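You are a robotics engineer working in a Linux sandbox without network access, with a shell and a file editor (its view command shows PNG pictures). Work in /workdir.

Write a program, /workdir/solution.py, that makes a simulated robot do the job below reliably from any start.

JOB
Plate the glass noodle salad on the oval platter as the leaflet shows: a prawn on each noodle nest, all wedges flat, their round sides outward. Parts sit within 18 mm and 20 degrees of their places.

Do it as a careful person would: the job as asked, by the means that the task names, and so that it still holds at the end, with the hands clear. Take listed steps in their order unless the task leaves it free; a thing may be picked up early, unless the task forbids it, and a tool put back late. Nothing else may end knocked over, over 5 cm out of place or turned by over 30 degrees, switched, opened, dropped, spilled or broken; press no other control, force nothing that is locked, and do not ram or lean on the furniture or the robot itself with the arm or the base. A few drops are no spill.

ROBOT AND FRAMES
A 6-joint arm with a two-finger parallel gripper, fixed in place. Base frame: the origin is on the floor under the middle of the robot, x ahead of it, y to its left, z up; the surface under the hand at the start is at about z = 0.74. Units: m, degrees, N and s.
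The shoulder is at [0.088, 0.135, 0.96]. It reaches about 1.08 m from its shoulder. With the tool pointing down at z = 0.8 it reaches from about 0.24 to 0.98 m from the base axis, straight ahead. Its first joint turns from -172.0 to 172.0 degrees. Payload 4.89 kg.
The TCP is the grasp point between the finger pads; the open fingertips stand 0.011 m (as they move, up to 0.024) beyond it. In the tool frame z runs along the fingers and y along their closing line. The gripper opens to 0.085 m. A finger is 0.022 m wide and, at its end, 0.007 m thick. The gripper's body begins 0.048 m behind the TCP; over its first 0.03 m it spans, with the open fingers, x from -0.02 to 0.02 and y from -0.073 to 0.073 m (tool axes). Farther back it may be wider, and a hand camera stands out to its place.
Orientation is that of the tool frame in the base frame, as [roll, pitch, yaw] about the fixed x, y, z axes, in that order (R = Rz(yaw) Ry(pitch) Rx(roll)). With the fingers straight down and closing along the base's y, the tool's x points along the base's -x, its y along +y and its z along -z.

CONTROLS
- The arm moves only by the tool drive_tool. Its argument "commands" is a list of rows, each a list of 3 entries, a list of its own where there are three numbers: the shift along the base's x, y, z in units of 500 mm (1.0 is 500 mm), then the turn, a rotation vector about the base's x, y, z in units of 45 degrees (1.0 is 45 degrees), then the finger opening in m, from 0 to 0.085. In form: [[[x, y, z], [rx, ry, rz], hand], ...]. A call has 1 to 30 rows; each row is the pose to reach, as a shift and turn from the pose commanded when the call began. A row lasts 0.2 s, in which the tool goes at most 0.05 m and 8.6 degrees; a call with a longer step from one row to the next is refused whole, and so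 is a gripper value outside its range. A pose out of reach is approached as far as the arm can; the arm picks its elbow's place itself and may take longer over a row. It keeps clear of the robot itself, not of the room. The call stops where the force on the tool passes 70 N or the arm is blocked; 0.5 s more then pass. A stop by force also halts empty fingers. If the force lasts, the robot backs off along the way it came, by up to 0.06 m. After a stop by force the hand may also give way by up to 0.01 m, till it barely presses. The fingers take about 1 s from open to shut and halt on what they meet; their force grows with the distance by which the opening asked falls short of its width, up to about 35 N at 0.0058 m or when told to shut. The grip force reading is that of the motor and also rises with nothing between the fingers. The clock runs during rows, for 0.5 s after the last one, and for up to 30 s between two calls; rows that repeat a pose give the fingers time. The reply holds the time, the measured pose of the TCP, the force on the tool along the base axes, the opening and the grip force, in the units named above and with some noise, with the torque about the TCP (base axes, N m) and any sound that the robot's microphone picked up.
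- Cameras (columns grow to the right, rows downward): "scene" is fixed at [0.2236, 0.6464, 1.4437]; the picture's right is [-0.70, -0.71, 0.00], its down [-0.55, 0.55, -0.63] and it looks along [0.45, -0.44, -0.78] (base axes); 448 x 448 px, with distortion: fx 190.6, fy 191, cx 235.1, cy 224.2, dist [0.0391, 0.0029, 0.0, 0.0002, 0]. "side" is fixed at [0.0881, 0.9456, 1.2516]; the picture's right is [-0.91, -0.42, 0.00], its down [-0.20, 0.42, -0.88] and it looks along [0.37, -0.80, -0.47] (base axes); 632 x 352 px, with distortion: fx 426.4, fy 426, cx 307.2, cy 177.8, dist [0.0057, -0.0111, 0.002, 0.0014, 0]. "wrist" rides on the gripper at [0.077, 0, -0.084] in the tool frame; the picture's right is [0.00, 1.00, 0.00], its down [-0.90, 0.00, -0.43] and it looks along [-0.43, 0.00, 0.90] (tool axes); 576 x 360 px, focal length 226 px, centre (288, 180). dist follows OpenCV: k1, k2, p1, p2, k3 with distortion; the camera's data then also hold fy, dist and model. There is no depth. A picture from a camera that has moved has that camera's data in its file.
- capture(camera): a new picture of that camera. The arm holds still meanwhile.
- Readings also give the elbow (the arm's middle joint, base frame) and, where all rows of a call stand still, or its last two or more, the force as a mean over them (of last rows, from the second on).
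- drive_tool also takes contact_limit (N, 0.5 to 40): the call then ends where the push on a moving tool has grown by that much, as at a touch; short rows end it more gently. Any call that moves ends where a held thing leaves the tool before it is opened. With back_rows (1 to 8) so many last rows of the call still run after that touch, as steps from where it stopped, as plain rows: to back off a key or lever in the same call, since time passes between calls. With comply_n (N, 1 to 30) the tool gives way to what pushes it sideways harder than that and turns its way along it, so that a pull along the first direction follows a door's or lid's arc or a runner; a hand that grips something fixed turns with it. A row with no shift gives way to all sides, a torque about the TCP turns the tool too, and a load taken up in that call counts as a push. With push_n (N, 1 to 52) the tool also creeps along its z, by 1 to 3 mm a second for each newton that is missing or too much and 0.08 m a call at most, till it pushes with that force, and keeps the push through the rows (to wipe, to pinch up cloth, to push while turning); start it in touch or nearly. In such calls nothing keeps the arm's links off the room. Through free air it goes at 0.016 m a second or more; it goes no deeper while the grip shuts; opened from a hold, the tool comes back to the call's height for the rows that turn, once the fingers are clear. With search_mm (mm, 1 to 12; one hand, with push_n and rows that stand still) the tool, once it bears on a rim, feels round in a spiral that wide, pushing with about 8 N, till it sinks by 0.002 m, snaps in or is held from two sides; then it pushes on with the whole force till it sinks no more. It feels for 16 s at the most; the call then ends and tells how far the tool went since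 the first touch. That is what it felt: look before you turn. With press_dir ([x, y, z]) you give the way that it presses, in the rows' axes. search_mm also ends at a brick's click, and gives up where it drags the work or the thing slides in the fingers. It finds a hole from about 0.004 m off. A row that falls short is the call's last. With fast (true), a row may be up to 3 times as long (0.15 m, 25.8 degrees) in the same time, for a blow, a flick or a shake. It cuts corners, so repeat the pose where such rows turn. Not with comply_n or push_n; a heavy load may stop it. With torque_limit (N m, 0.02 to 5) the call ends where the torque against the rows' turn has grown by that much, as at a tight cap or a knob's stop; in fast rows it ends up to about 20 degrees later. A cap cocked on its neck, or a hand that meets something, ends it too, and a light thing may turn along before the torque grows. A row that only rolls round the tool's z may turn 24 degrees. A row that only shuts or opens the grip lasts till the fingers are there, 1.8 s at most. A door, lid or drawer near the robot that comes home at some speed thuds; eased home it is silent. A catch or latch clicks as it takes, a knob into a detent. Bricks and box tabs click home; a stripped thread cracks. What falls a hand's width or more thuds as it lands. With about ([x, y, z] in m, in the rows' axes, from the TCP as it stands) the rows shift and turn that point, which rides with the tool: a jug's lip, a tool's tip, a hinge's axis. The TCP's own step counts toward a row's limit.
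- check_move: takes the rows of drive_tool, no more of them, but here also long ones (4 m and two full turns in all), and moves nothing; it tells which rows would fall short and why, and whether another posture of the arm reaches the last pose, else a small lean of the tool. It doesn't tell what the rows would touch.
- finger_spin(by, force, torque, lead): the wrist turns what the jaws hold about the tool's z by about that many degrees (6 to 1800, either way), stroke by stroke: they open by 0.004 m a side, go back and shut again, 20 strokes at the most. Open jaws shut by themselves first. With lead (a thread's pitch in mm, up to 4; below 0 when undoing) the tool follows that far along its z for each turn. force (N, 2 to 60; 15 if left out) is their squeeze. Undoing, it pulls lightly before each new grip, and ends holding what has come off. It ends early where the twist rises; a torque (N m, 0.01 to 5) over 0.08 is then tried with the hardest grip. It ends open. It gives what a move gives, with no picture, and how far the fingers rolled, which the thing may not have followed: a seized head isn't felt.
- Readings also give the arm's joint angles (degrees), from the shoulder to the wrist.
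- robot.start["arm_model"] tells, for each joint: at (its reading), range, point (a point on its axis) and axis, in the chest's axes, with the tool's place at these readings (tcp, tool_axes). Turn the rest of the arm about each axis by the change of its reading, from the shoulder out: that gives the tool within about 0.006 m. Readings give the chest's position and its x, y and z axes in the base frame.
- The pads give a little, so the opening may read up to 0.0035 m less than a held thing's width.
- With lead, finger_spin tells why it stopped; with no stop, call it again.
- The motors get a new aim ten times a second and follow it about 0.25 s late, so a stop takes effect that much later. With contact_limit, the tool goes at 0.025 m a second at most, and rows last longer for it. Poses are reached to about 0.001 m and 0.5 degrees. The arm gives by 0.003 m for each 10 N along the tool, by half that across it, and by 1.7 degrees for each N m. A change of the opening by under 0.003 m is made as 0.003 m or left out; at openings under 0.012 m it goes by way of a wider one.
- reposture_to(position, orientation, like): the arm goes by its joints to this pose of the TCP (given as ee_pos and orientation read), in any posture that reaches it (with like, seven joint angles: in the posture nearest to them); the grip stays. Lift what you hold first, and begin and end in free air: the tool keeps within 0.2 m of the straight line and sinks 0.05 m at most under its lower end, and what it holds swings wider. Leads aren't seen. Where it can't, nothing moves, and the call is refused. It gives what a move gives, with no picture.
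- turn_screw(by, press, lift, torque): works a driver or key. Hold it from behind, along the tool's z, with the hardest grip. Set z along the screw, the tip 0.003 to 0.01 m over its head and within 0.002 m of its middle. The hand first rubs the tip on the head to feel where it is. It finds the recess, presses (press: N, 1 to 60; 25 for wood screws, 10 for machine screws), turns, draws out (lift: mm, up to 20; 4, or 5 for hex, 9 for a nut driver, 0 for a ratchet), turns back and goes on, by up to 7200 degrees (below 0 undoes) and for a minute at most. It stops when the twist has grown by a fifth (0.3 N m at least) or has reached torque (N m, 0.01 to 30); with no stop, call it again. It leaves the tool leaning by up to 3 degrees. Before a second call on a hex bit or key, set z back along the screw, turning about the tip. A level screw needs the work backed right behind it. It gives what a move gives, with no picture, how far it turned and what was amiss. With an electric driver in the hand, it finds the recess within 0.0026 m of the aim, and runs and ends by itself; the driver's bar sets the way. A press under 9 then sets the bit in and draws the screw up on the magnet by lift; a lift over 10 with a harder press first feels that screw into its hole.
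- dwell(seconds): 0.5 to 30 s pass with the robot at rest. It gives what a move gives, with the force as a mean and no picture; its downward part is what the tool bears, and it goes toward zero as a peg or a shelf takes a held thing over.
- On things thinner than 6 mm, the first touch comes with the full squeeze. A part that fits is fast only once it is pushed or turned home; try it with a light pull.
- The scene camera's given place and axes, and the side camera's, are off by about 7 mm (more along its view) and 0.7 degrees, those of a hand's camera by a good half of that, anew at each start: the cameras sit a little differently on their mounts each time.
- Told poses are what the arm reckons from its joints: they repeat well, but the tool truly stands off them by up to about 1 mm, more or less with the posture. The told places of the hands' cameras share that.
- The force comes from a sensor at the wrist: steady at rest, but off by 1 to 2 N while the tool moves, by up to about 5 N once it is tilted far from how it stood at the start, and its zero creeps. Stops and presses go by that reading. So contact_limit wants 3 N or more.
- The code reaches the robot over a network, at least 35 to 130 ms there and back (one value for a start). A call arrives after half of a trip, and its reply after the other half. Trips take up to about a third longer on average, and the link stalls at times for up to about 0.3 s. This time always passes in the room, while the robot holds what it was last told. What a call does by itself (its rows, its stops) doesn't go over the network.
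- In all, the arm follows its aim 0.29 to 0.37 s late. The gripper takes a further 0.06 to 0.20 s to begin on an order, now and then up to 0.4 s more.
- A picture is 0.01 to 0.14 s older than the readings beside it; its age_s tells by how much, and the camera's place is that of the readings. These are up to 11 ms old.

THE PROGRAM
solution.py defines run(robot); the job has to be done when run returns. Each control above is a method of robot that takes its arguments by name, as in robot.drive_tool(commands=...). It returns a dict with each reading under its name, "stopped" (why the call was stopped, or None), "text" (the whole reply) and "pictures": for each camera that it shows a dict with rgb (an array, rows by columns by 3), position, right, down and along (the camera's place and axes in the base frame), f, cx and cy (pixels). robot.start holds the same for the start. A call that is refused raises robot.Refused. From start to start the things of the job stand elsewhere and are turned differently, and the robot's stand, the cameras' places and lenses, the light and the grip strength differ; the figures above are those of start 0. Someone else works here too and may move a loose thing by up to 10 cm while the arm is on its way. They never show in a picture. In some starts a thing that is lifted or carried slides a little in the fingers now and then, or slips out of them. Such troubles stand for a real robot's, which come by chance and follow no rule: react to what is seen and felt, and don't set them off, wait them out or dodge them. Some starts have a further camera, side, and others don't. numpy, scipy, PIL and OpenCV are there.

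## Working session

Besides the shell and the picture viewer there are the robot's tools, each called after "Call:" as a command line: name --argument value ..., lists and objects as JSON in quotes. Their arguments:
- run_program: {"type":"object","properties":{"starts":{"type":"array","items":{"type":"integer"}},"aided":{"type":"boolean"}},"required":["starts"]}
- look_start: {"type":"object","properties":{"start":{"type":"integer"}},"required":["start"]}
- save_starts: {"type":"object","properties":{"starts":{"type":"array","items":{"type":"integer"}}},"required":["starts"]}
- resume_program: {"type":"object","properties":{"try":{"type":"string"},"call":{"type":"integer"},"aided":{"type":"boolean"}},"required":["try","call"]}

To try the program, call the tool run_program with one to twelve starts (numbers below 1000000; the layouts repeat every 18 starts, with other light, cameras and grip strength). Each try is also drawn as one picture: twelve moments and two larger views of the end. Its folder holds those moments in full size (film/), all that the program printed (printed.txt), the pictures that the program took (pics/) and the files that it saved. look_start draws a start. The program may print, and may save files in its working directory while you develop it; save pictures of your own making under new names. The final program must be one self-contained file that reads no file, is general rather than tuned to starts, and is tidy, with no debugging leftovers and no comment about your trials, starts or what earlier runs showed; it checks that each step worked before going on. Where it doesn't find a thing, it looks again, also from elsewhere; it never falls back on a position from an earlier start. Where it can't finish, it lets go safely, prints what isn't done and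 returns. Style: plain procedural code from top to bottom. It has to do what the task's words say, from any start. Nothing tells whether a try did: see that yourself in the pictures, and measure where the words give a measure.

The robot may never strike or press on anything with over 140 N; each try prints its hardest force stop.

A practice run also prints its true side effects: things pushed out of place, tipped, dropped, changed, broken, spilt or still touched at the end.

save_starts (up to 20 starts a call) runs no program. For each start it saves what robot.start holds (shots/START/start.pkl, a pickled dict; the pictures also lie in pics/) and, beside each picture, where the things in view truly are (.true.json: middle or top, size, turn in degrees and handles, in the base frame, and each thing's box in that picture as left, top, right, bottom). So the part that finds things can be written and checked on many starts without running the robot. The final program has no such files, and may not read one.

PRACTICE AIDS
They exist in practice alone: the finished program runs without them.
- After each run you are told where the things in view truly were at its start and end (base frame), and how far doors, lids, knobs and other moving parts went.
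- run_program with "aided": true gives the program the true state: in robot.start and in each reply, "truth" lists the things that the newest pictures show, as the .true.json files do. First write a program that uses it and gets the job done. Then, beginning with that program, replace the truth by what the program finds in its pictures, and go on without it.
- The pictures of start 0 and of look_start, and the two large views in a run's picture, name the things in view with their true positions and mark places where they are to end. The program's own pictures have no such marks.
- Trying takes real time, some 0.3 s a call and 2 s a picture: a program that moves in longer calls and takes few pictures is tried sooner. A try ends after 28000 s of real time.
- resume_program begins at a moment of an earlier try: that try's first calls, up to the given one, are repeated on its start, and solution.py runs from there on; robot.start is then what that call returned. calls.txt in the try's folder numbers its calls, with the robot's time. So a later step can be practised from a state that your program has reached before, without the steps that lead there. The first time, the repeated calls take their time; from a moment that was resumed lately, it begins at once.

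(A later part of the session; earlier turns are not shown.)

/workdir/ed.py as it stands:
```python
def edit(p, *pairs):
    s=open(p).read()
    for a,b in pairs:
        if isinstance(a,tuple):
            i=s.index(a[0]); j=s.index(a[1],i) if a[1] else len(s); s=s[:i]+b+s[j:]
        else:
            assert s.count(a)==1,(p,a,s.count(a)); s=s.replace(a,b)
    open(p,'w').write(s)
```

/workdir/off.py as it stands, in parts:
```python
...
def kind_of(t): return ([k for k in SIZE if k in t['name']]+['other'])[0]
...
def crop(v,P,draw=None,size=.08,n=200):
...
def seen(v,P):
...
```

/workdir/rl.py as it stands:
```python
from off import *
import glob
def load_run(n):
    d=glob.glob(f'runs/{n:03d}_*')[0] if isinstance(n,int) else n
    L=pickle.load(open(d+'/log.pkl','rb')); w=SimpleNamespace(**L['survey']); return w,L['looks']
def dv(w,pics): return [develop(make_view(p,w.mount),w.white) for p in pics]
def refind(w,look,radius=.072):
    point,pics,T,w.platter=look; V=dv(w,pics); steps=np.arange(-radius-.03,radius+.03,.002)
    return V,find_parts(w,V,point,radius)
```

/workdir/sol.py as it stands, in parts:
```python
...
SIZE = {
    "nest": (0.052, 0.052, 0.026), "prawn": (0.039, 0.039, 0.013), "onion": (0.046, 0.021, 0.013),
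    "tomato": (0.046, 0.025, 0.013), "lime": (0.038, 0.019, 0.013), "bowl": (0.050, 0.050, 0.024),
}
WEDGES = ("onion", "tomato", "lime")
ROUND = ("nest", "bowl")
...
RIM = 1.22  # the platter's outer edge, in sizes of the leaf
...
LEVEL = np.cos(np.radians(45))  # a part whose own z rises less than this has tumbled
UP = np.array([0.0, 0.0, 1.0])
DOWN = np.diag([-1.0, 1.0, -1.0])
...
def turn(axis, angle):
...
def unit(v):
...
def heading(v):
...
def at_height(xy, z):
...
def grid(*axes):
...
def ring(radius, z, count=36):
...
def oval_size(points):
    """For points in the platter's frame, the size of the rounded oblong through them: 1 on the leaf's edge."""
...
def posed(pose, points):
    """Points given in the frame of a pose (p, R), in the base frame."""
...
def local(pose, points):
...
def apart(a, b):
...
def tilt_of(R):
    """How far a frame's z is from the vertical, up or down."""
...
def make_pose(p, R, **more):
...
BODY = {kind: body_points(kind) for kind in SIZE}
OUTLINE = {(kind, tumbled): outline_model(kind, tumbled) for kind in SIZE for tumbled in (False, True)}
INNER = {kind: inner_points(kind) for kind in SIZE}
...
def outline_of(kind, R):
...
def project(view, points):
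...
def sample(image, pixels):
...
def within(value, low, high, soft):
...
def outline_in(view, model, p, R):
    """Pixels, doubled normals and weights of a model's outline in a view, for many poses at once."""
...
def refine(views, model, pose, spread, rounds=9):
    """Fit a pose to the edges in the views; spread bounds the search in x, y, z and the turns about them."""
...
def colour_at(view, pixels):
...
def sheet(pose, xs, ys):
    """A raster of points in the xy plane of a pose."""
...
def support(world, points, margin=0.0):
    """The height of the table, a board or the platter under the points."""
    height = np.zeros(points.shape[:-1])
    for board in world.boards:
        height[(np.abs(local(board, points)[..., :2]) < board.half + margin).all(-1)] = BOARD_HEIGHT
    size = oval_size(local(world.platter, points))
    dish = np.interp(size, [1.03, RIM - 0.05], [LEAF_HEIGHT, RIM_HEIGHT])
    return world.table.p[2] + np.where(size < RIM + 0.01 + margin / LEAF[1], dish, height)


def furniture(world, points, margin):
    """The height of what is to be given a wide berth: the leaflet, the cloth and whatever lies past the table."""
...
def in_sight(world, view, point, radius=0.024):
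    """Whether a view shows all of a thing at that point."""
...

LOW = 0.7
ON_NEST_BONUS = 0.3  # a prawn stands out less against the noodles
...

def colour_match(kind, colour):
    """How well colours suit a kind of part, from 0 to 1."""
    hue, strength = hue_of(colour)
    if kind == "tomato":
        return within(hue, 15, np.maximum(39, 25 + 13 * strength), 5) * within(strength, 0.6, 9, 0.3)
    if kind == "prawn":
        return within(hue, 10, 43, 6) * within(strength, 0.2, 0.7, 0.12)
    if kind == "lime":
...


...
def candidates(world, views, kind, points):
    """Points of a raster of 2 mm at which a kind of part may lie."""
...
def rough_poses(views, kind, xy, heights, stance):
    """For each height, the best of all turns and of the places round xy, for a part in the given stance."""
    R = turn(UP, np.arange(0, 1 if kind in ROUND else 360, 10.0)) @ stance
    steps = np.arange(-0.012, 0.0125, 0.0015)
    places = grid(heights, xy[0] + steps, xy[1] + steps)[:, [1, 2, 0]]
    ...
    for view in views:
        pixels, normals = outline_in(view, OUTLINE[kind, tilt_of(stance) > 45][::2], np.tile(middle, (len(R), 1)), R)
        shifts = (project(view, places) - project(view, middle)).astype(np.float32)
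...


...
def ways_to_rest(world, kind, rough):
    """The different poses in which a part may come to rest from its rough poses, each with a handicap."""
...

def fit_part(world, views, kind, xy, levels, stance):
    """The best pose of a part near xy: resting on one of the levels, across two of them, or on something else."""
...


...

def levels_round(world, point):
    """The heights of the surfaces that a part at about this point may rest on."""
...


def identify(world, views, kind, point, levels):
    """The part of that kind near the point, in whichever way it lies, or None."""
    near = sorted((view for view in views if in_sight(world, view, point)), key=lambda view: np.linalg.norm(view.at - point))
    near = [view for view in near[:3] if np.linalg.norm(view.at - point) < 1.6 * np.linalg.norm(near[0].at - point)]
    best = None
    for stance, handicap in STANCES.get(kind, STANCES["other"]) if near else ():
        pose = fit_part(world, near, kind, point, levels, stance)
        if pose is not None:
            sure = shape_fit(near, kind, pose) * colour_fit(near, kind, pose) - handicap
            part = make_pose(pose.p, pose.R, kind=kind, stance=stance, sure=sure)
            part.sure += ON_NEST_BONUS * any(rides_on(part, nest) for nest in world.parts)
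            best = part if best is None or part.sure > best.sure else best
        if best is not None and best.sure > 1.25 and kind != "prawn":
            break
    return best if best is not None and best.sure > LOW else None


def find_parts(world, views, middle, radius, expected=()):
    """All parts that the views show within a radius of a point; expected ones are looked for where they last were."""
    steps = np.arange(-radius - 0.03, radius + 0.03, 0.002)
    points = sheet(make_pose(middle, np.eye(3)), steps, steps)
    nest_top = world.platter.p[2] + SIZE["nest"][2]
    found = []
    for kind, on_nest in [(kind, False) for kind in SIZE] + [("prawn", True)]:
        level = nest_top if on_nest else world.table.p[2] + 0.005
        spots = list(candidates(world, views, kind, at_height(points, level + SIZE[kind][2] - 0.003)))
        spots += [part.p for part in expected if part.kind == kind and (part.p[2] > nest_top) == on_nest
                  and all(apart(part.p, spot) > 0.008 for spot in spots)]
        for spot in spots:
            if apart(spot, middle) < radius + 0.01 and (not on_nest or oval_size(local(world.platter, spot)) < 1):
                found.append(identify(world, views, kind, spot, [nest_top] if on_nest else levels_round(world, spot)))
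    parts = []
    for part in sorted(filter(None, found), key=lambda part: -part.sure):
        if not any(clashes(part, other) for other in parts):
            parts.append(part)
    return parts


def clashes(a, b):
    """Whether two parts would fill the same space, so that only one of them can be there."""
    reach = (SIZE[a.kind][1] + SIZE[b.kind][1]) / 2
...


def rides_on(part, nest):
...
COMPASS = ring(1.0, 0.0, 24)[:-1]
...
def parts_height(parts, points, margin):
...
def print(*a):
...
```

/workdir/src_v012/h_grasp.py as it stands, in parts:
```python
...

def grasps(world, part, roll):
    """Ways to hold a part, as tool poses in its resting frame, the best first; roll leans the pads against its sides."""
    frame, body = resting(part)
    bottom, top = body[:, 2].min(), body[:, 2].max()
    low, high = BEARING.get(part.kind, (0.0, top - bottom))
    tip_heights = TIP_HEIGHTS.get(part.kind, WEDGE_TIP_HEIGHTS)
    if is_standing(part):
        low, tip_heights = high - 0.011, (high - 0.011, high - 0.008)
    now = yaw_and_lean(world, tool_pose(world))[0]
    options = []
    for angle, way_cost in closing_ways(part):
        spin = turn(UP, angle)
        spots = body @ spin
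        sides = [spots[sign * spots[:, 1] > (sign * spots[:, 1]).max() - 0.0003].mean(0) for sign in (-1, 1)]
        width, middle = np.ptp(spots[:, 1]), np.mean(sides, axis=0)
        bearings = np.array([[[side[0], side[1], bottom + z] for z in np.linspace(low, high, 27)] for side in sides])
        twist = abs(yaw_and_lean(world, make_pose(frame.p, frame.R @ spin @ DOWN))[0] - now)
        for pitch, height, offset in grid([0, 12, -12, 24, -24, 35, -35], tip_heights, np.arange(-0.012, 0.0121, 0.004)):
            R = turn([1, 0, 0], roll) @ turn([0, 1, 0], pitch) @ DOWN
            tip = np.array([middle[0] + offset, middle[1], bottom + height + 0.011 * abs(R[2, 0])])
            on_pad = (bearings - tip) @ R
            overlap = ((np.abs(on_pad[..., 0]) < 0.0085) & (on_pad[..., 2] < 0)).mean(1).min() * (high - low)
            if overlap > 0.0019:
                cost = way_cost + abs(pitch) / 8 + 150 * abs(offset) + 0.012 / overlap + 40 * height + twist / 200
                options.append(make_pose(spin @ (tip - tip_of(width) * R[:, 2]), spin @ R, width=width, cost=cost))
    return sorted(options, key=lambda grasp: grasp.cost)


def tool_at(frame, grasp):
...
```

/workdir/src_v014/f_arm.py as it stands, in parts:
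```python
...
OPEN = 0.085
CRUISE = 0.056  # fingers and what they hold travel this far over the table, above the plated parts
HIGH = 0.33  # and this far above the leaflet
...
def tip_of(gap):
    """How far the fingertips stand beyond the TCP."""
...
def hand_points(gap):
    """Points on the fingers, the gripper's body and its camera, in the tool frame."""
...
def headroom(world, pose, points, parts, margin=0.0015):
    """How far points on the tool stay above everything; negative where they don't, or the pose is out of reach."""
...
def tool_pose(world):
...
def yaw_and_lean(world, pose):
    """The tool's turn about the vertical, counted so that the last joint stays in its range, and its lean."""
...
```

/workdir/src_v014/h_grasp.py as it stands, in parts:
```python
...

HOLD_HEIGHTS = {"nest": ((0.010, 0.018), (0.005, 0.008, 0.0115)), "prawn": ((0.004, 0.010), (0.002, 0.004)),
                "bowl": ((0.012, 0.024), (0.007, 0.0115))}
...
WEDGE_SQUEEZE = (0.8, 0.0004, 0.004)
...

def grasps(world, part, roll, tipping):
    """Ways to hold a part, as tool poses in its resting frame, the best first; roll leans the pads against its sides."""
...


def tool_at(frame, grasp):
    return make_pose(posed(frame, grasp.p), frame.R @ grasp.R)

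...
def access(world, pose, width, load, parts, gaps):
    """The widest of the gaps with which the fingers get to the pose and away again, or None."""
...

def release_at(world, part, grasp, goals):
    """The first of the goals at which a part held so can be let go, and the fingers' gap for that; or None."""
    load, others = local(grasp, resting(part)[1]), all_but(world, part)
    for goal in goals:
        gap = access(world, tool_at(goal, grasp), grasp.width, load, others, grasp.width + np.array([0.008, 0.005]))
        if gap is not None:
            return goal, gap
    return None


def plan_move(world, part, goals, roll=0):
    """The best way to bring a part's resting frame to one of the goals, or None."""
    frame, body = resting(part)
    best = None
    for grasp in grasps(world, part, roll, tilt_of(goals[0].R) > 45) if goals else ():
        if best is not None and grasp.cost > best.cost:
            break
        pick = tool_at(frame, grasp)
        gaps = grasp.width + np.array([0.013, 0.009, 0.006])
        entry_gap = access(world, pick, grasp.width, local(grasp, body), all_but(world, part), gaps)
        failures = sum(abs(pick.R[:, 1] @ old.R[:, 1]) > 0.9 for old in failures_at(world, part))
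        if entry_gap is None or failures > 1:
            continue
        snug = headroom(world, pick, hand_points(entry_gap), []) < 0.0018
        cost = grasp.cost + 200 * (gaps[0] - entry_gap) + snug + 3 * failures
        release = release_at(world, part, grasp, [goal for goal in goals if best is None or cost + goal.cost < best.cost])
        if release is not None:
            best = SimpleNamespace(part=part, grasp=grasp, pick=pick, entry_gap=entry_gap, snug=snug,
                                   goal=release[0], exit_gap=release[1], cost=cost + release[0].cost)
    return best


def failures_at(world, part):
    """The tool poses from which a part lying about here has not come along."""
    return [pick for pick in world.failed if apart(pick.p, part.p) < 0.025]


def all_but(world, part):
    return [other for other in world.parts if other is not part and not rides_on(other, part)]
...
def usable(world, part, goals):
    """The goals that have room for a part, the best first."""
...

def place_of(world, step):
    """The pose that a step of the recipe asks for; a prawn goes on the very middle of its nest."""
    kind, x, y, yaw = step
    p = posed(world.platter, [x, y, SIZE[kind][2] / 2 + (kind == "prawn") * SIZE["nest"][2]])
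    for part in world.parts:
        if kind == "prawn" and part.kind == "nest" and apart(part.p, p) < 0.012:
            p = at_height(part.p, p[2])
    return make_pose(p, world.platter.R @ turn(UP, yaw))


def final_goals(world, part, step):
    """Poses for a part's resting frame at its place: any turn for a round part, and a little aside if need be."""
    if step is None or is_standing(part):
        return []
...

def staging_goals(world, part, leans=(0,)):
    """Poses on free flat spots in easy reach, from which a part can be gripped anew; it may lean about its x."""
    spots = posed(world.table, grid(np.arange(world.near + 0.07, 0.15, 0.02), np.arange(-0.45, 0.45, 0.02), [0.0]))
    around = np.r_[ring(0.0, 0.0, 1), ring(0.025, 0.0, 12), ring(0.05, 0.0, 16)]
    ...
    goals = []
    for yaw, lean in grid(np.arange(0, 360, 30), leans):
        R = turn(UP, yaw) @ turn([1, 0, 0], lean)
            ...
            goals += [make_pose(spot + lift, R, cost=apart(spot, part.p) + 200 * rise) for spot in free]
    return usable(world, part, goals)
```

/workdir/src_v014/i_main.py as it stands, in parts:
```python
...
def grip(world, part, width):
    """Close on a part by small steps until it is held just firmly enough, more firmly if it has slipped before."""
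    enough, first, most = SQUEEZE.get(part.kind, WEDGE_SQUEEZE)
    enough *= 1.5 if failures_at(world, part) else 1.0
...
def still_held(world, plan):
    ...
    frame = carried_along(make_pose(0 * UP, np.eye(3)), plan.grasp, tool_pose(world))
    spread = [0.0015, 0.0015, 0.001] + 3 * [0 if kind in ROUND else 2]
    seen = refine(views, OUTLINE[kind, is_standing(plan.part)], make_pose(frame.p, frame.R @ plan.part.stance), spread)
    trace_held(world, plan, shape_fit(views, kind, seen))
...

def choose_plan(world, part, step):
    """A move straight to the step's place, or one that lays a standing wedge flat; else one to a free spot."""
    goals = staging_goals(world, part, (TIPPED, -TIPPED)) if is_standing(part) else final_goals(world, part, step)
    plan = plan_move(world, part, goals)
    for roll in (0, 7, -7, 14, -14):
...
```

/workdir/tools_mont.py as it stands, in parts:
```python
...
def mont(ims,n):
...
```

View /workdir/pics/a.png

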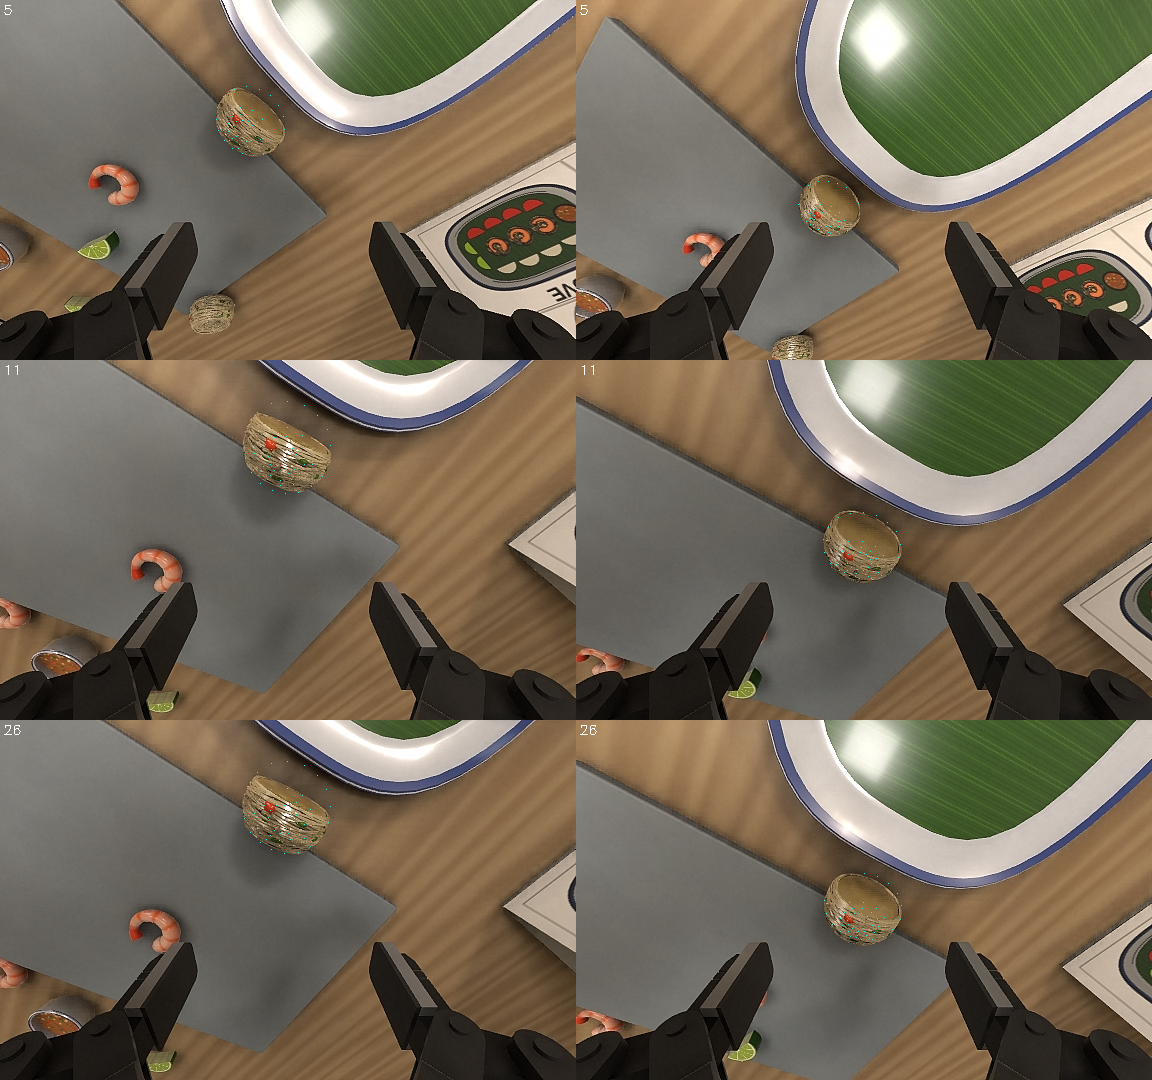

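```bash
cd /workdir && cat > e1.py <<'EOF'
from ed import edit
edit('src/e_parts.py',
(('LOW = 0.7','def colour_match'), '''LOW = 0.7  # a sighting less sure than this is passed over, and one surer than SURE is not doubted
SURE = 1.25
ON_NEST_BONUS = 0.3  # a prawn stands out less against the noodles
TUMBLED_HANDICAP = 0.2
# The outline score from which a part counts as seen.
CLEAR_FIT = {"nest": 0.17, "prawn": 0.42, "onion": 0.42, "tomato": 0.42, "lime": 0.42, "bowl": 0.38}
CLEAR_FIT_TUMBLED_NEST = 0.25
# The usual ways in which a part lies, as tilts about its x, each with its handicap; and its tilts after a fall.
USUAL_TILTS = {"nest": {0: 0.0}, "bowl": {0: 0.0}, "prawn": {0: 0.0, 180: 0.08}}
USUAL_TILTS.update(dict.fromkeys(WEDGES, {0: 0.0, 90: 0.05, -90: 0.15}))
TUMBLED_TILTS = {"nest": range(0, 181, 20), "bowl": (), "prawn": range(0, 181, 30)}
TUMBLED_TILTS.update(dict.fromkeys(WEDGES, (0, 27, 54, 81)))


def make_part(kind, pose, sure):
    """A part at a pose, with its stance: the turn that takes its own frame to one with z up as it lies."""
    R = pose.R @ turn([0, 1, 0], 180) if kind in WEDGES and pose.R[2, 2] < 0 else pose.R
    stance = np.eye(3) if R[2, 2] > 0 else turn([1, 0, 0], 180)
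    if abs(R[2, 2]) < LEVEL:
        rise = 90 * round(heading(R[2]) / 90) if kind in WEDGES else heading(R[2])
        stance = turn([1, 0, 0], 90) @ turn(UP, 90 - rise)
    return make_pose(pose.p, R, kind=kind, stance=stance, sure=sure)


'''),
('''    size = oval_size(local(world.platter, points))
    peaks &= (furniture(world, points, -0.01) == 0) & ((size < 1.0) | (size > RIM))
    peaks &= local(world.table, points)[..., 0] > world.near - 0.01
''','''    peaks &= (furniture(world, points, -0.01) == 0) & (local(world.table, points)[..., 0] > world.near - 0.01)
'''),
('''    R = turn(UP, np.arange(0, 1 if kind in ROUND else 360, 10.0)) @ stance
''','''    R = turn(UP, np.arange(0, 1 if kind in ROUND and tilt_of(stance) < 1 else 360, 10.0)) @ stance
'''),
('OUTLINE[kind, tilt_of(stance) > 45][::2]','outline_of(kind, stance)[::2]'),
(('def fit_part','def levels_round'), '''def fit_resting(world, views, kind, xy, levels, stance):
    """The best pose of a part near xy that rests on one of the levels or across two of them, or None."""
    uneven = len(levels) > 1 and tilt_of(stance) < 45
    heights = np.array(levels + [np.mean(levels)] * uneven) - (BODY[kind] @ stance[2]).min()
    rough = sorted(rough_poses(views, kind, xy, heights, stance), key=lambda pose: -pose.score)
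    if rough[0].score * colour_fit(views, kind, rough[0]) < 0.85 * CLEAR_FIT[kind]:
        return None
    spin, stereo = 0 if kind in ROUND else 4, len(views) > 1
    fits = []
    for start, handicap in ways_to_rest(world, kind, rough) if uneven else [(pose, 0.0) for pose in rough]:
        lean = 1.5 * (tilt_of(start.R @ stance.T) > 2 and kind != "nest")
        fit = refine(views, outline_of(kind, stance), start, [0.001, 0.001, 0.0003 * stereo, lean, lean, spin], 7)
        fit.score *= 1 - 2 * handicap - 50 * abs(fit.p[2] - start.p[2])
        fit.p[2] = start.p[2]
        fits.append(fit)
    return max(fits, key=lambda pose: pose.score)


def colour_fit(views, kind, pose):
    """How well the colours inside a part at that pose suit its kind, from 0.25 to 1."""
    standing = abs(pose.R[2, 2]) < LEVEL
    inner = posed(pose, INNER[kind] * [1, 1, 0 if standing else np.sign(pose.R[2, 2])])
    matches = []
    for view in views:
        colour = np.median(colour_at(view, project(view, inner)), axis=0)
        match = colour_match("nest" if kind == "onion" and standing else kind, colour)
        if kind == "onion" and not standing:
            around = colour_at(view, project(view, posed(pose, BODY[kind] * [1.2, 1.4, 1])))
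            match *= within(colour[0] - colour[2] - np.percentile(around[:, 0] - around[:, 2], 60), 0.12, 9, 0.12)
        matches.append(match)
    return min(1.0, 0.25 + 0.5 * (max(matches) + np.mean(matches)))


def shape_fit(views, kind, pose):
    """How clearly the views show the outline of a part at that pose; from 1 up it is taken to be there.

    Edges that all run one way, as those of a board or a finger, count for nothing.
    """
    model = outline_of(kind, pose.R)
    shapes = []
    for view in views:
        pixels, normals = (values[0] for values in outline_in(view, model, pose.p[None], pose.R[None]))
        votes = (sample(view.sharp, pixels) * normals).sum(-1)
        crosswise = (votes.sum() - np.linalg.norm(votes @ unit(normals))) / (1 - np.linalg.norm(normals.sum(0)))
        shapes.append(min(votes.sum(), 1.15 * crosswise))
    return np.mean(shapes) / (CLEAR_FIT_TUMBLED_NEST if kind == "nest" and pose.R[2, 2] < LEVEL else CLEAR_FIT[kind])


'''),
(('def identify','def clashes'), '''def identify(world, views, kind, point, levels):
    """The part of that kind near the point, if it lies in one of the usual ways, or None."""
    near = [view for view in views if in_sight(world, view, point)]
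    distances = np.array([np.linalg.norm(view.at - point) for view in near])
    near = [near[k] for k in np.argsort(distances)[:3] if distances[k] < 1.6 * distances.min()]
    best = None
    for tilt, handicap in USUAL_TILTS[kind].items() if near else ():
        pose = fit_resting(world, near, kind, point, levels, turn([1, 0, 0], tilt))
        if pose is not None:
            part = make_part(kind, pose, shape_fit(near, kind, pose) * colour_fit(near, kind, pose) - handicap)
            part.sure += ON_NEST_BONUS * any(rides_on(part, nest) for nest in world.parts)
            best = part if best is None or part.sure > best.sure else best
        if best is not None and best.sure > SURE and kind != "prawn":
            break
    return best if best is not None and best.sure > LOW else None


def can_rest(world, kind, pose, others):
    """Whether a part could stay at that pose: not sunk into its support, its middle between the points that bear it."""
    body = posed(pose, BODY[kind])
    borne = body[body[:, 2] < np.maximum(support(world, body, 0.003), parts_height(others, body, 0.003)) + 0.004]
    return (len(borne) > 0 and ((borne - pose.p) @ COMPASS.T).max(0).min() > -0.003
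            and (body[:, 2] - support(world, body, -0.004)).min() > -0.004)


def identify_tumbled(world, views, kind, point, others):
    """The part of that kind near the point, in any pose in which its support and the others may hold it, or None."""
    around = np.r_[point[None], point + ring(0.015, 0.0, 12)]
    floors = support(world, around)
    levels = np.arange(floors.min(), max(floors.max(), parts_height(others, around, 0.005).max()) + 0.003, 0.005)
    rough = []
    for tilt in TUMBLED_TILTS[kind]:
        for hinge in range(0, 1 if kind in ROUND or tilt % 180 == 0 else 360, 30):
            stance = turn([1, 0, 0], tilt) @ turn(UP, hinge)
            rough += rough_poses(views, kind, point, levels - (BODY[kind] @ stance[2]).min(), stance)
    rough.sort(key=lambda pose: -pose.score * colour_fit(views, kind, pose))
    parts = []
    for start in rough[:8]:
        pose = refine(views, outline_of(kind, start.R), start, [0.001, 0.001, 0.002, 7, 7, 7], 14)
        sure = shape_fit(views, kind, pose) * colour_fit(views, kind, pose) - TUMBLED_HANDICAP
        if sure > LOW and can_rest(world, kind, pose, others):
            parts.append(make_part(kind, pose, sure))
    return max(parts, key=lambda part: part.sure, default=None)


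def spots_for(world, views, kind, middle, radius, level):
    """The places within a radius of a point at which a kind of part may rest on that level."""
    steps = np.arange(-radius - 0.03, radius + 0.03, 0.002)
    points = sheet(make_pose(at_height(middle, level + SIZE[kind][2] - 0.003), np.eye(3)), steps, steps)
    return [spot for spot in candidates(world, views, kind, points) if apart(spot, middle) < radius + 0.01]


def surest(sightings):
    """Of sightings that exclude one another, the surest."""
    parts = []
    for part in sorted(filter(None, sightings), key=lambda part: -part.sure):
        if not any(clashes(part, other) for other in parts):
            parts.append(part)
    return parts


def find_parts(world, views, middle, radius, expected=()):
    """The parts that the views show within a radius of a point; expected ones are looked for where they last were."""
    nest_top = world.platter.p[2] + SIZE["nest"][2]
    found = []
    for kind, on_nest in [(kind, False) for kind in SIZE] + [("prawn", True)]:
        spots = spots_for(world, views, kind, middle, radius, nest_top if on_nest else world.table.p[2] + 0.005)
        spots += [part.p for part in expected if part.kind == kind and (part.p[2] > nest_top) == on_nest
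                  and all(apart(part.p, spot) > 0.008 for spot in spots)]
        for spot in spots:
            size = oval_size(local(world.platter, spot))
            if size < 1 or size > RIM and not on_nest:
                found.append(identify(world, views, kind, spot, [nest_top] if on_nest else levels_round(world, spot)))
    return surest(found)


'''),
)
EOF
python e1.py && cat src/*.py > sol.py
cat > t35.py <<'EOF'
# tumbled fit at the true places of tumbled things: t35.py dir looks kind
from rl import *
w,L=load_run('runs/'+sys.argv[1]); ims=[]; kind=sys.argv[3]
for i in map(int,sys.argv[2].split(',')):
    point,pics,T,w.platter=L[i]; V=dv(w,pics)
    oth=[make_pose(t['centre'],turn(UP,t['yaw']),kind=kind_of(t)) for t in T if kind_of(t)!='other' and t['tilt']<20]
    for t in T:
        P=np.array(t['centre'])
        if kind_of(t)==kind and t['tilt']>25 and all(in_sight(w,v,P) for v in V):
            S=[s for lv in (.745,.76) for s in spots_for(w,V,kind,point,.09,lv)]; s=min(S,key=lambda s:apart(s,P)) if S else P
            t0=time.time(); f=identify_tumbled(w,V,kind,s,oth); g=identify(w,V,kind,s,levels_round(w,s))
            print(i,'off',round(apart(P,point),3),'cand',round(apart(s,P),3),len(S),'t',t['tilt'],f and (np.round((f.p-P)*1e3,1),round(np.degrees(np.arccos(f.R[2,2]))),round(f.sure,2),round(colour_fit(V,kind,f),2)),'usual',g and round(g.sure,2),round(time.time()-t0,1))
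            for v in V: ims.append(crop(v,P,f and (outline_of(kind,f.R),f),.1,200))
cv2.imwrite('pics/a.png',mont(ims,6))
EOF
export OMP_NUM_THREADS=1 OPENBLAS_NUM_THREADS=1; python t35.py 014_start22 5,6,7,11,26,27,28,33,34,38 nest; cp pics/a.png pics/b.png;  python t35.py 014_start20 36,37,38 prawn
```

```text
6 off 0.002 cand 0.004 4 t 99 (array([-0.2, -0.3,  0.5]), 99, np.float64(0.93), 1.0) usual None 2.4
7 off 0.002 cand 0.003 6 t 99 (array([-0.3, -0.1, -0.4]), 98, np.float64(0.9), 1.0) usual 0.81 2.0
11 off 0.001 cand 0.001 5 t 99 (array([-0.4, -0.5,  0.1]), 99, np.float64(1.02), 1.0) usual 0.82 2.1
26 off 0.001 cand 0.002 4 t 99 (array([-0.2, -0.4,  0.3]), 99, np.float64(0.87), 1.0) usual None 2.2
27 off 0.002 cand 0.006 5 t 117 (array([-0.1, -0.1,  0.1]), 117, np.float64(1.33), 1.0) usual None 1.3
28 off 0.003 cand 0.005 4 t 117 (array([0. , 0.1, 0.9]), 116, np.float64(1.46), 1.0) usual 0.82 1.3
33 off 0.012 cand 0.003 4 t 90 (array([ 0.7, -0.1, -0.3]), 88, np.float64(0.98), 1.0) usual None 2.9
34 off 0.011 cand 0.003 4 t 90 (array([-1.2,  0.8,  0.8]), 94, np.float64(1.12), 1.0) usual None 2.9
36 off 0.044 cand 0.005 6 t 64 (array([-2.3,  0.9, -0.5]), 63, np.float64(0.91), 1.0) usual None 4.8
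37 off 0.029 cand 0.005 5 t 64 (array([-1.7, -0.3, -2.1]), 58, np.float64(0.86), 1.0) usual None 4.9
```

View /workdir/pics/b.png

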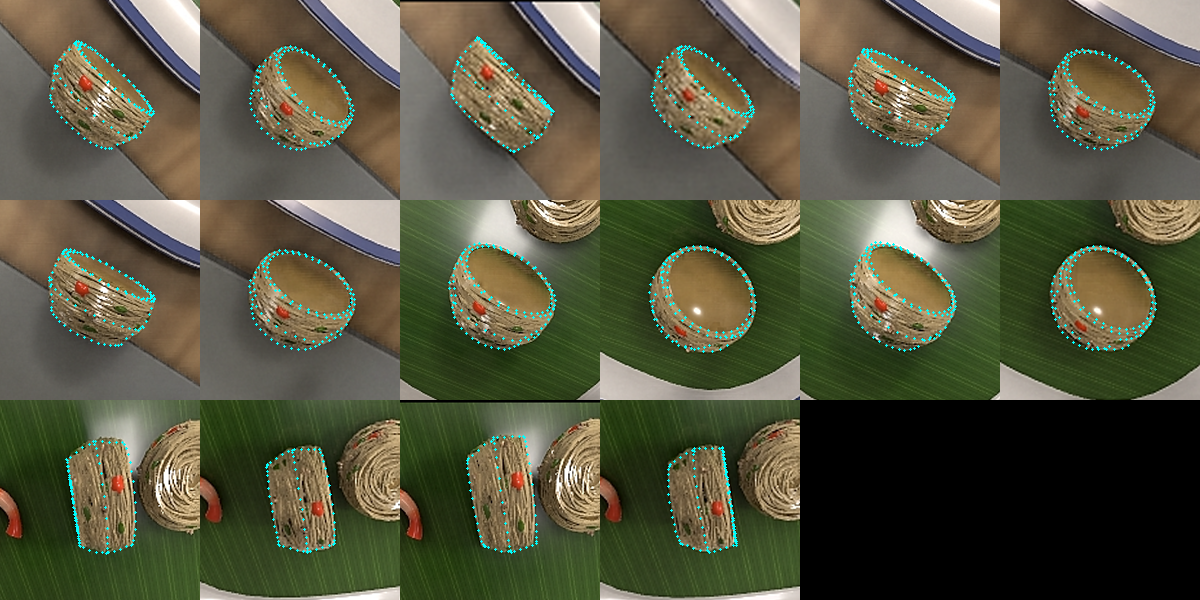

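```bash
cd /workdir && cat > t36.py <<'EOF'
# false positives of the tumbled search: t36.py step dirs...
from rl import *
import sol
from multiprocessing import Pool
sol.LOW=.55
def one(a):
    n,i=a; w,L=RUN[n]; point,pics,T,w.platter=L[i]; V=dv(w,pics)
    sol.LOW=.7; F=find_parts(w,V,point,.075); sol.LOW=.55
    oth=[f for f in F if f.sure>1]+[make_pose(t['centre'],turn(UP,t['yaw']),kind=kind_of(t),sure=2) for t in T if kind_of(t)!='other' and t['tilt']<20]
    out=[]
    for kind in ('nest','prawn','onion','tomato','lime'):
        S=[]
        for s in [s for lv in (.745,.76) for s in spots_for(w,V,kind,point,.065,lv)]:
            if all(apart(s,o)>.008 for o in S) and all(in_sight(w,v,s) for v in V) and not any(apart(s,o.p)<.012 and o.sure>SURE for o in oth): S.append(s)
        for s in S:
            t0=time.time(); f=identify_tumbled(w,V,kind,s,oth)
            out.append((n,i,kind,time.time()-t0,f,f and any(clashes(f,o) for o in oth),f and [crop(v,f.p,(outline_of(kind,f.R),f),.1,130) for v in V]))
    return out
RUN={n:load_run('runs/'+n) for n in sys.argv[2:]}
with Pool(2) as p: R=sum(p.map(one,[(n,i) for n in RUN for i in range(3,len(RUN[n][1]),int(sys.argv[1]))],1),[])
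pickle.dump(R,open('data/fp.pkl','wb'))
ims=[]
for k in SIZE:
    r=[x for x in R if x[2]==k]
    if not r: continue
    g=sorted([x for x in r if x[4] and not x[5]],key=lambda x:-x[4].sure)
    print(k,len(r),'time',np.mean([x[3] for x in r]).round(1),[(x[0][-2:],x[1],round(x[4].sure,2)) for x in g[:8]],'clashing',np.round(sorted([x[4].sure for x in r if x[5]])[::-1][:5],2))
    for x in g[:4]:
        for im in x[6]: cv2.putText(im,f'{k} {x[4].sure:.2f}',(3,12),0,.4,(255,255,255)); ims.append(im)
cv2.imwrite('pics/a.png',mont(ims,8))
EOF
export OMP_NUM_THREADS=1 OPENBLAS_NUM_THREADS=1; time python t36.py 9 014_start19 014_start23 014_start25 014_start28 014_start31 014_start33
```

```text
Still running in the background as job /tmp/bash_jobs.1000/9876ea579528 (pid 6527).
```

```bash
cd /workdir && cat > e2.py <<'EOF'
from ed import edit
edit('src/f_arm.py', ('CRUISE = 0.056 ','CRUISE = 0.066 '))
edit('src/h_grasp.py',
(('HOLD_HEIGHTS = ','def grasps'), '''# For a part that lies flat: the heights over its underside between which the pads bear on it, and those for the tips.
HOLD_HEIGHTS = {"nest": ((0.010, 0.018), (0.005, 0.008, 0.0115)), "prawn": ((0.004, 0.010), (0.002, 0.004)),
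                "bowl": ((0.012, 0.024), (0.007, 0.0115))}
HOLD_HEIGHTS.update(dict.fromkeys(WEDGES, ((0.0, 0.013), (0.0025, 0.005, 0.008, 0.0107))))
TIPPED = 56  # a standing part that is let go at this lean falls flat
FLIPPED = 105  # and one that is upside down falls on its other side
# Soft food is dented when the jaws are sent more than a millimetre under its width, so they close by small steps.
GRIP_STEP = 0.0004
# By kind: the grip force that is enough, and how far under the part's width the jaws are sent at first and at most.
SQUEEZE = {"nest": (1.4, 0.0008, 0.006), "prawn": (0.8, 0.0, 0.006), "bowl": (10.0, 0.003, 0.006)}
SQUEEZE.update(dict.fromkeys(WEDGES, (1.0, 0.0004, 0.004)))


def resting(part):
    """A part's frame with z up as it lies, and its body in that frame."""
    return make_pose(part.p, part.R @ part.stance.T), BODY[part.kind] @ part.stance.T


def is_upright(part):
    return part.R[2, 2] >= LEVEL


def is_standing(part):
    return abs(part.R[2, 2]) < LEVEL


def closing_ways(part):
    """Directions in which the fingers may close on a part, in its resting frame, each with its cost."""
    if is_standing(part) or part.kind in WEDGES:
        return [(0, 0.0), (180, 0.0), (90, 5.0), (-90, 5.0)]
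    return [(angle, 1.5 * abs(np.sin(np.radians(angle))) * (part.kind == "prawn")) for angle in range(0, 360, 15)]


def hold_heights(part, level):
    """The heights between which the pads bear on a part that is widest at a level, and those for the tips."""
    if is_upright(part):
        return HOLD_HEIGHTS[part.kind]
    tips = np.unique(np.maximum(level + np.array([0.0015, -0.001, -0.004, -0.007]), 0.0016))
    return (max(level - 0.004, 0.0), max(level + 0.004, 0.005)), tips


'''),
(('def grasps','def tool_at'), '''def grasps(world, part, roll):
    """Ways to hold a part, as tool poses in its resting frame, the best first; roll leans the pads on its sides."""
    frame, body = resting(part)
    bottom = body[:, 2].min()
    now = yaw_and_lean(world, tool_pose(world))[0]
    pitches = [0, 12, -12, 24, -24, 35, -35] + [46, -46, 52, -52, 58, -58] * (not is_upright(part))
    options = []
    for angle, way_cost in closing_ways(part):
        spin = turn(UP, angle)
        spots = body @ spin
        sides = [spots[sign * spots[:, 1] > (sign * spots[:, 1]).max() - 0.0003].mean(0) for sign in (-1, 1)]
        width, middle = np.ptp(spots[:, 1]), np.mean(sides, axis=0)
        (low, high), tip_heights = hold_heights(part, middle[2] - bottom)
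        bearings = np.array([[[side[0], side[1], bottom + z] for z in np.linspace(low, high, 27)] for side in sides])
        twist = abs(yaw_and_lean(world, make_pose(frame.p, frame.R @ spin @ DOWN))[0] - now)
        for pitch in pitches:
            R = turn([1, 0, 0], roll) @ turn([0, 1, 0], pitch) @ DOWN
            for height, offset in grid(tip_heights, np.arange(-0.012, 0.0121, 0.004)):
                tip = np.array([middle[0] + offset, middle[1], bottom + height + 0.011 * abs(R[2, 0])])
                on_pad = (bearings - tip) @ R
                overlap = ((np.abs(on_pad[..., 0]) < 0.0085) & (on_pad[..., 2] < 0)).mean(1).min() * (high - low)
                if overlap > 0.0019:
                    cost = way_cost + abs(pitch) / 8 + 150 * abs(offset) + 0.012 / overlap + 40 * height + twist / 200
                    options.append(make_pose(spin @ (tip - tip_of(width) * R[:, 2]), spin @ R, width=width, cost=cost))
    return sorted(options, key=lambda grasp: grasp.cost)


'''),
(('def release_at','def failures_at'), '''def release_at(world, part, grasp, goals):
    """The first of the goals at which a part held so can be let go, and the fingers' gap for that; or None.

    The fingers have to stand side by side there, so that neither is under the part.
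    """
    load, others = local(grasp, resting(part)[1]), all_but(world, part)
    for goal in goals:
        if abs(goal.R[2] @ grasp.R[:, 1]) < 0.245:
            gap = access(world, tool_at(goal, grasp), grasp.width, load, others, grasp.width + np.array([0.008, 0.005]))
            if gap is not None:
                return goal, gap
    return None


def plan_move(world, part, goals, roll=0):
    """The best way to bring a part's resting frame to one of the goals, or None."""
    frame, body = resting(part)
    best = None
    for grasp in grasps(world, part, roll) if goals else ():
        if best is not None and grasp.cost > best.cost:
            break
        pick = tool_at(frame, grasp)
        gaps = grasp.width + np.array([0.013, 0.009, 0.006])
        entry_gap = access(world, pick, grasp.width, local(grasp, body), all_but(world, part), gaps)
        failures = sum(abs(pick.R[:, 1] @ old.R[:, 1]) > 0.9 for old in failures_at(world, part))
        if entry_gap is None or failures > 1:
            continue
        snug = headroom(world, pick, hand_points(entry_gap), []) < 0.0018
        cost = grasp.cost + 200 * (gaps[0] - entry_gap) + snug + 3 * failures
        cheaper = [goal for goal in goals if best is None or cost + goal.cost < best.cost]
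        release = release_at(world, part, grasp, cheaper)
        if release is not None:
            best = SimpleNamespace(part=part, grasp=grasp, pick=pick, entry_gap=entry_gap, snug=snug,
                                   goal=release[0], exit_gap=release[1], cost=cost + release[0].cost)
    return best


'''),
(('def place_of','def final_goals'), '''def place_of(world, step):
    """The pose that a step of the recipe asks for; that of a prawn is drawn toward the middle of its nest."""
    kind, x, y, yaw = step
    p = posed(world.platter, [x, y, SIZE[kind][2] / 2 + (kind == "prawn") * SIZE["nest"][2]])
    for part in world.parts:
        if kind == "prawn" and part.kind == "nest" and apart(part.p, p) < 0.015:
            p = at_height((part.p + p) / 2, p[2])
    return make_pose(p, world.platter.R @ turn(UP, yaw))


'''),
('if step is None or is_standing(part):','if step is None or not is_upright(part):'),
(('def staging_goals','    spots = posed(world.table'), '''def righting_turns(part):
    """Turns of a tumbled part's resting frame after which it falls flat, right side up, when it is let go."""
    if not is_standing(part):
        return [turn(axis, FLIPPED) for axis in COMPASS[::2]]
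    return turn([1, 0, 0], [-TIPPED, TIPPED] if part.kind in WEDGES else [-TIPPED])


def staging_goals(world, part, righting=False):
    """Poses on free flat spots in easy reach, from which a part can be gripped anew, as it lies now or righted."""
'''),
(('    for yaw, lean in grid(np.arange(0, 360, 30), leans):','    return usable(world, part, goals)'), '''    for lean in righting_turns(part) if righting else [np.eye(3)]:
        for rise in (0.001, 0.003, 0.006) if righting else (0.0005,):
            lift = (rise - (resting(part)[1] @ lean[2]).min()) * UP
            goals += [make_pose(spot + lift, R, cost=apart(spot, part.p) + 200 * rise)
                      for spot in free for R in turn(UP, np.arange(0, 360, 30)) @ lean]
'''),
)
edit('src/i_main.py',
('SQUEEZE.get(part.kind, WEDGE_SQUEEZE)','SQUEEZE[part.kind]'),
('refine(views, OUTLINE[kind, is_standing(plan.part)], make_pose(frame.p, frame.R @ plan.part.stance), spread)','refine(views, outline_of(kind, R), make_pose(frame.p, R), spread)'),
('    spread = [0.0015, 0.0015, 0.001] + 3 * [0 if kind in ROUND else 2]\n','    R, spread = frame.R @ plan.part.stance, [0.0015, 0.0015, 0.001] + 3 * [0 if kind in ROUND else 2]\n'),
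(('def choose_plan','    plan = plan_move(world, part, goals)'), '''def choose_plan(world, part, step):
    """A move straight to the step's place, or one that rights a tumbled part; else one to a free spot."""
    goals = final_goals(world, part, step) if is_upright(part) else staging_goals(world, part, righting=True)
'''),
)
EOF
python e2.py; cat /tmp/bash_jobs.1000/9876ea579528/stdout
```

```text
(no output)
```

```bash
cat /tmp/bash_jobs.1000/9876ea579528/stdout /tmp/bash_jobs.1000/9876ea579528/stderr
```

```text
nest 25 time 2.6 [('31', 39, np.float64(0.61))] clashing [2.   1.38 1.19 0.87 0.8 ]
prawn 5 time 7.8 [] clashing [1.23 1.18 1.15 0.95]
onion 76 time 5.9 [('33', 3, np.float64(0.62)), ('25', 3, np.float64(0.6)), ('31', 48, np.float64(0.57))] clashing [1.56 1.26 1.25 0.63 0.63]
tomato 27 time 8.1 [] clashing []
lime 63 time 6.2 [] clashing []

real	10m28.640s
user	18m17.198s
sys	1m34.369s
```

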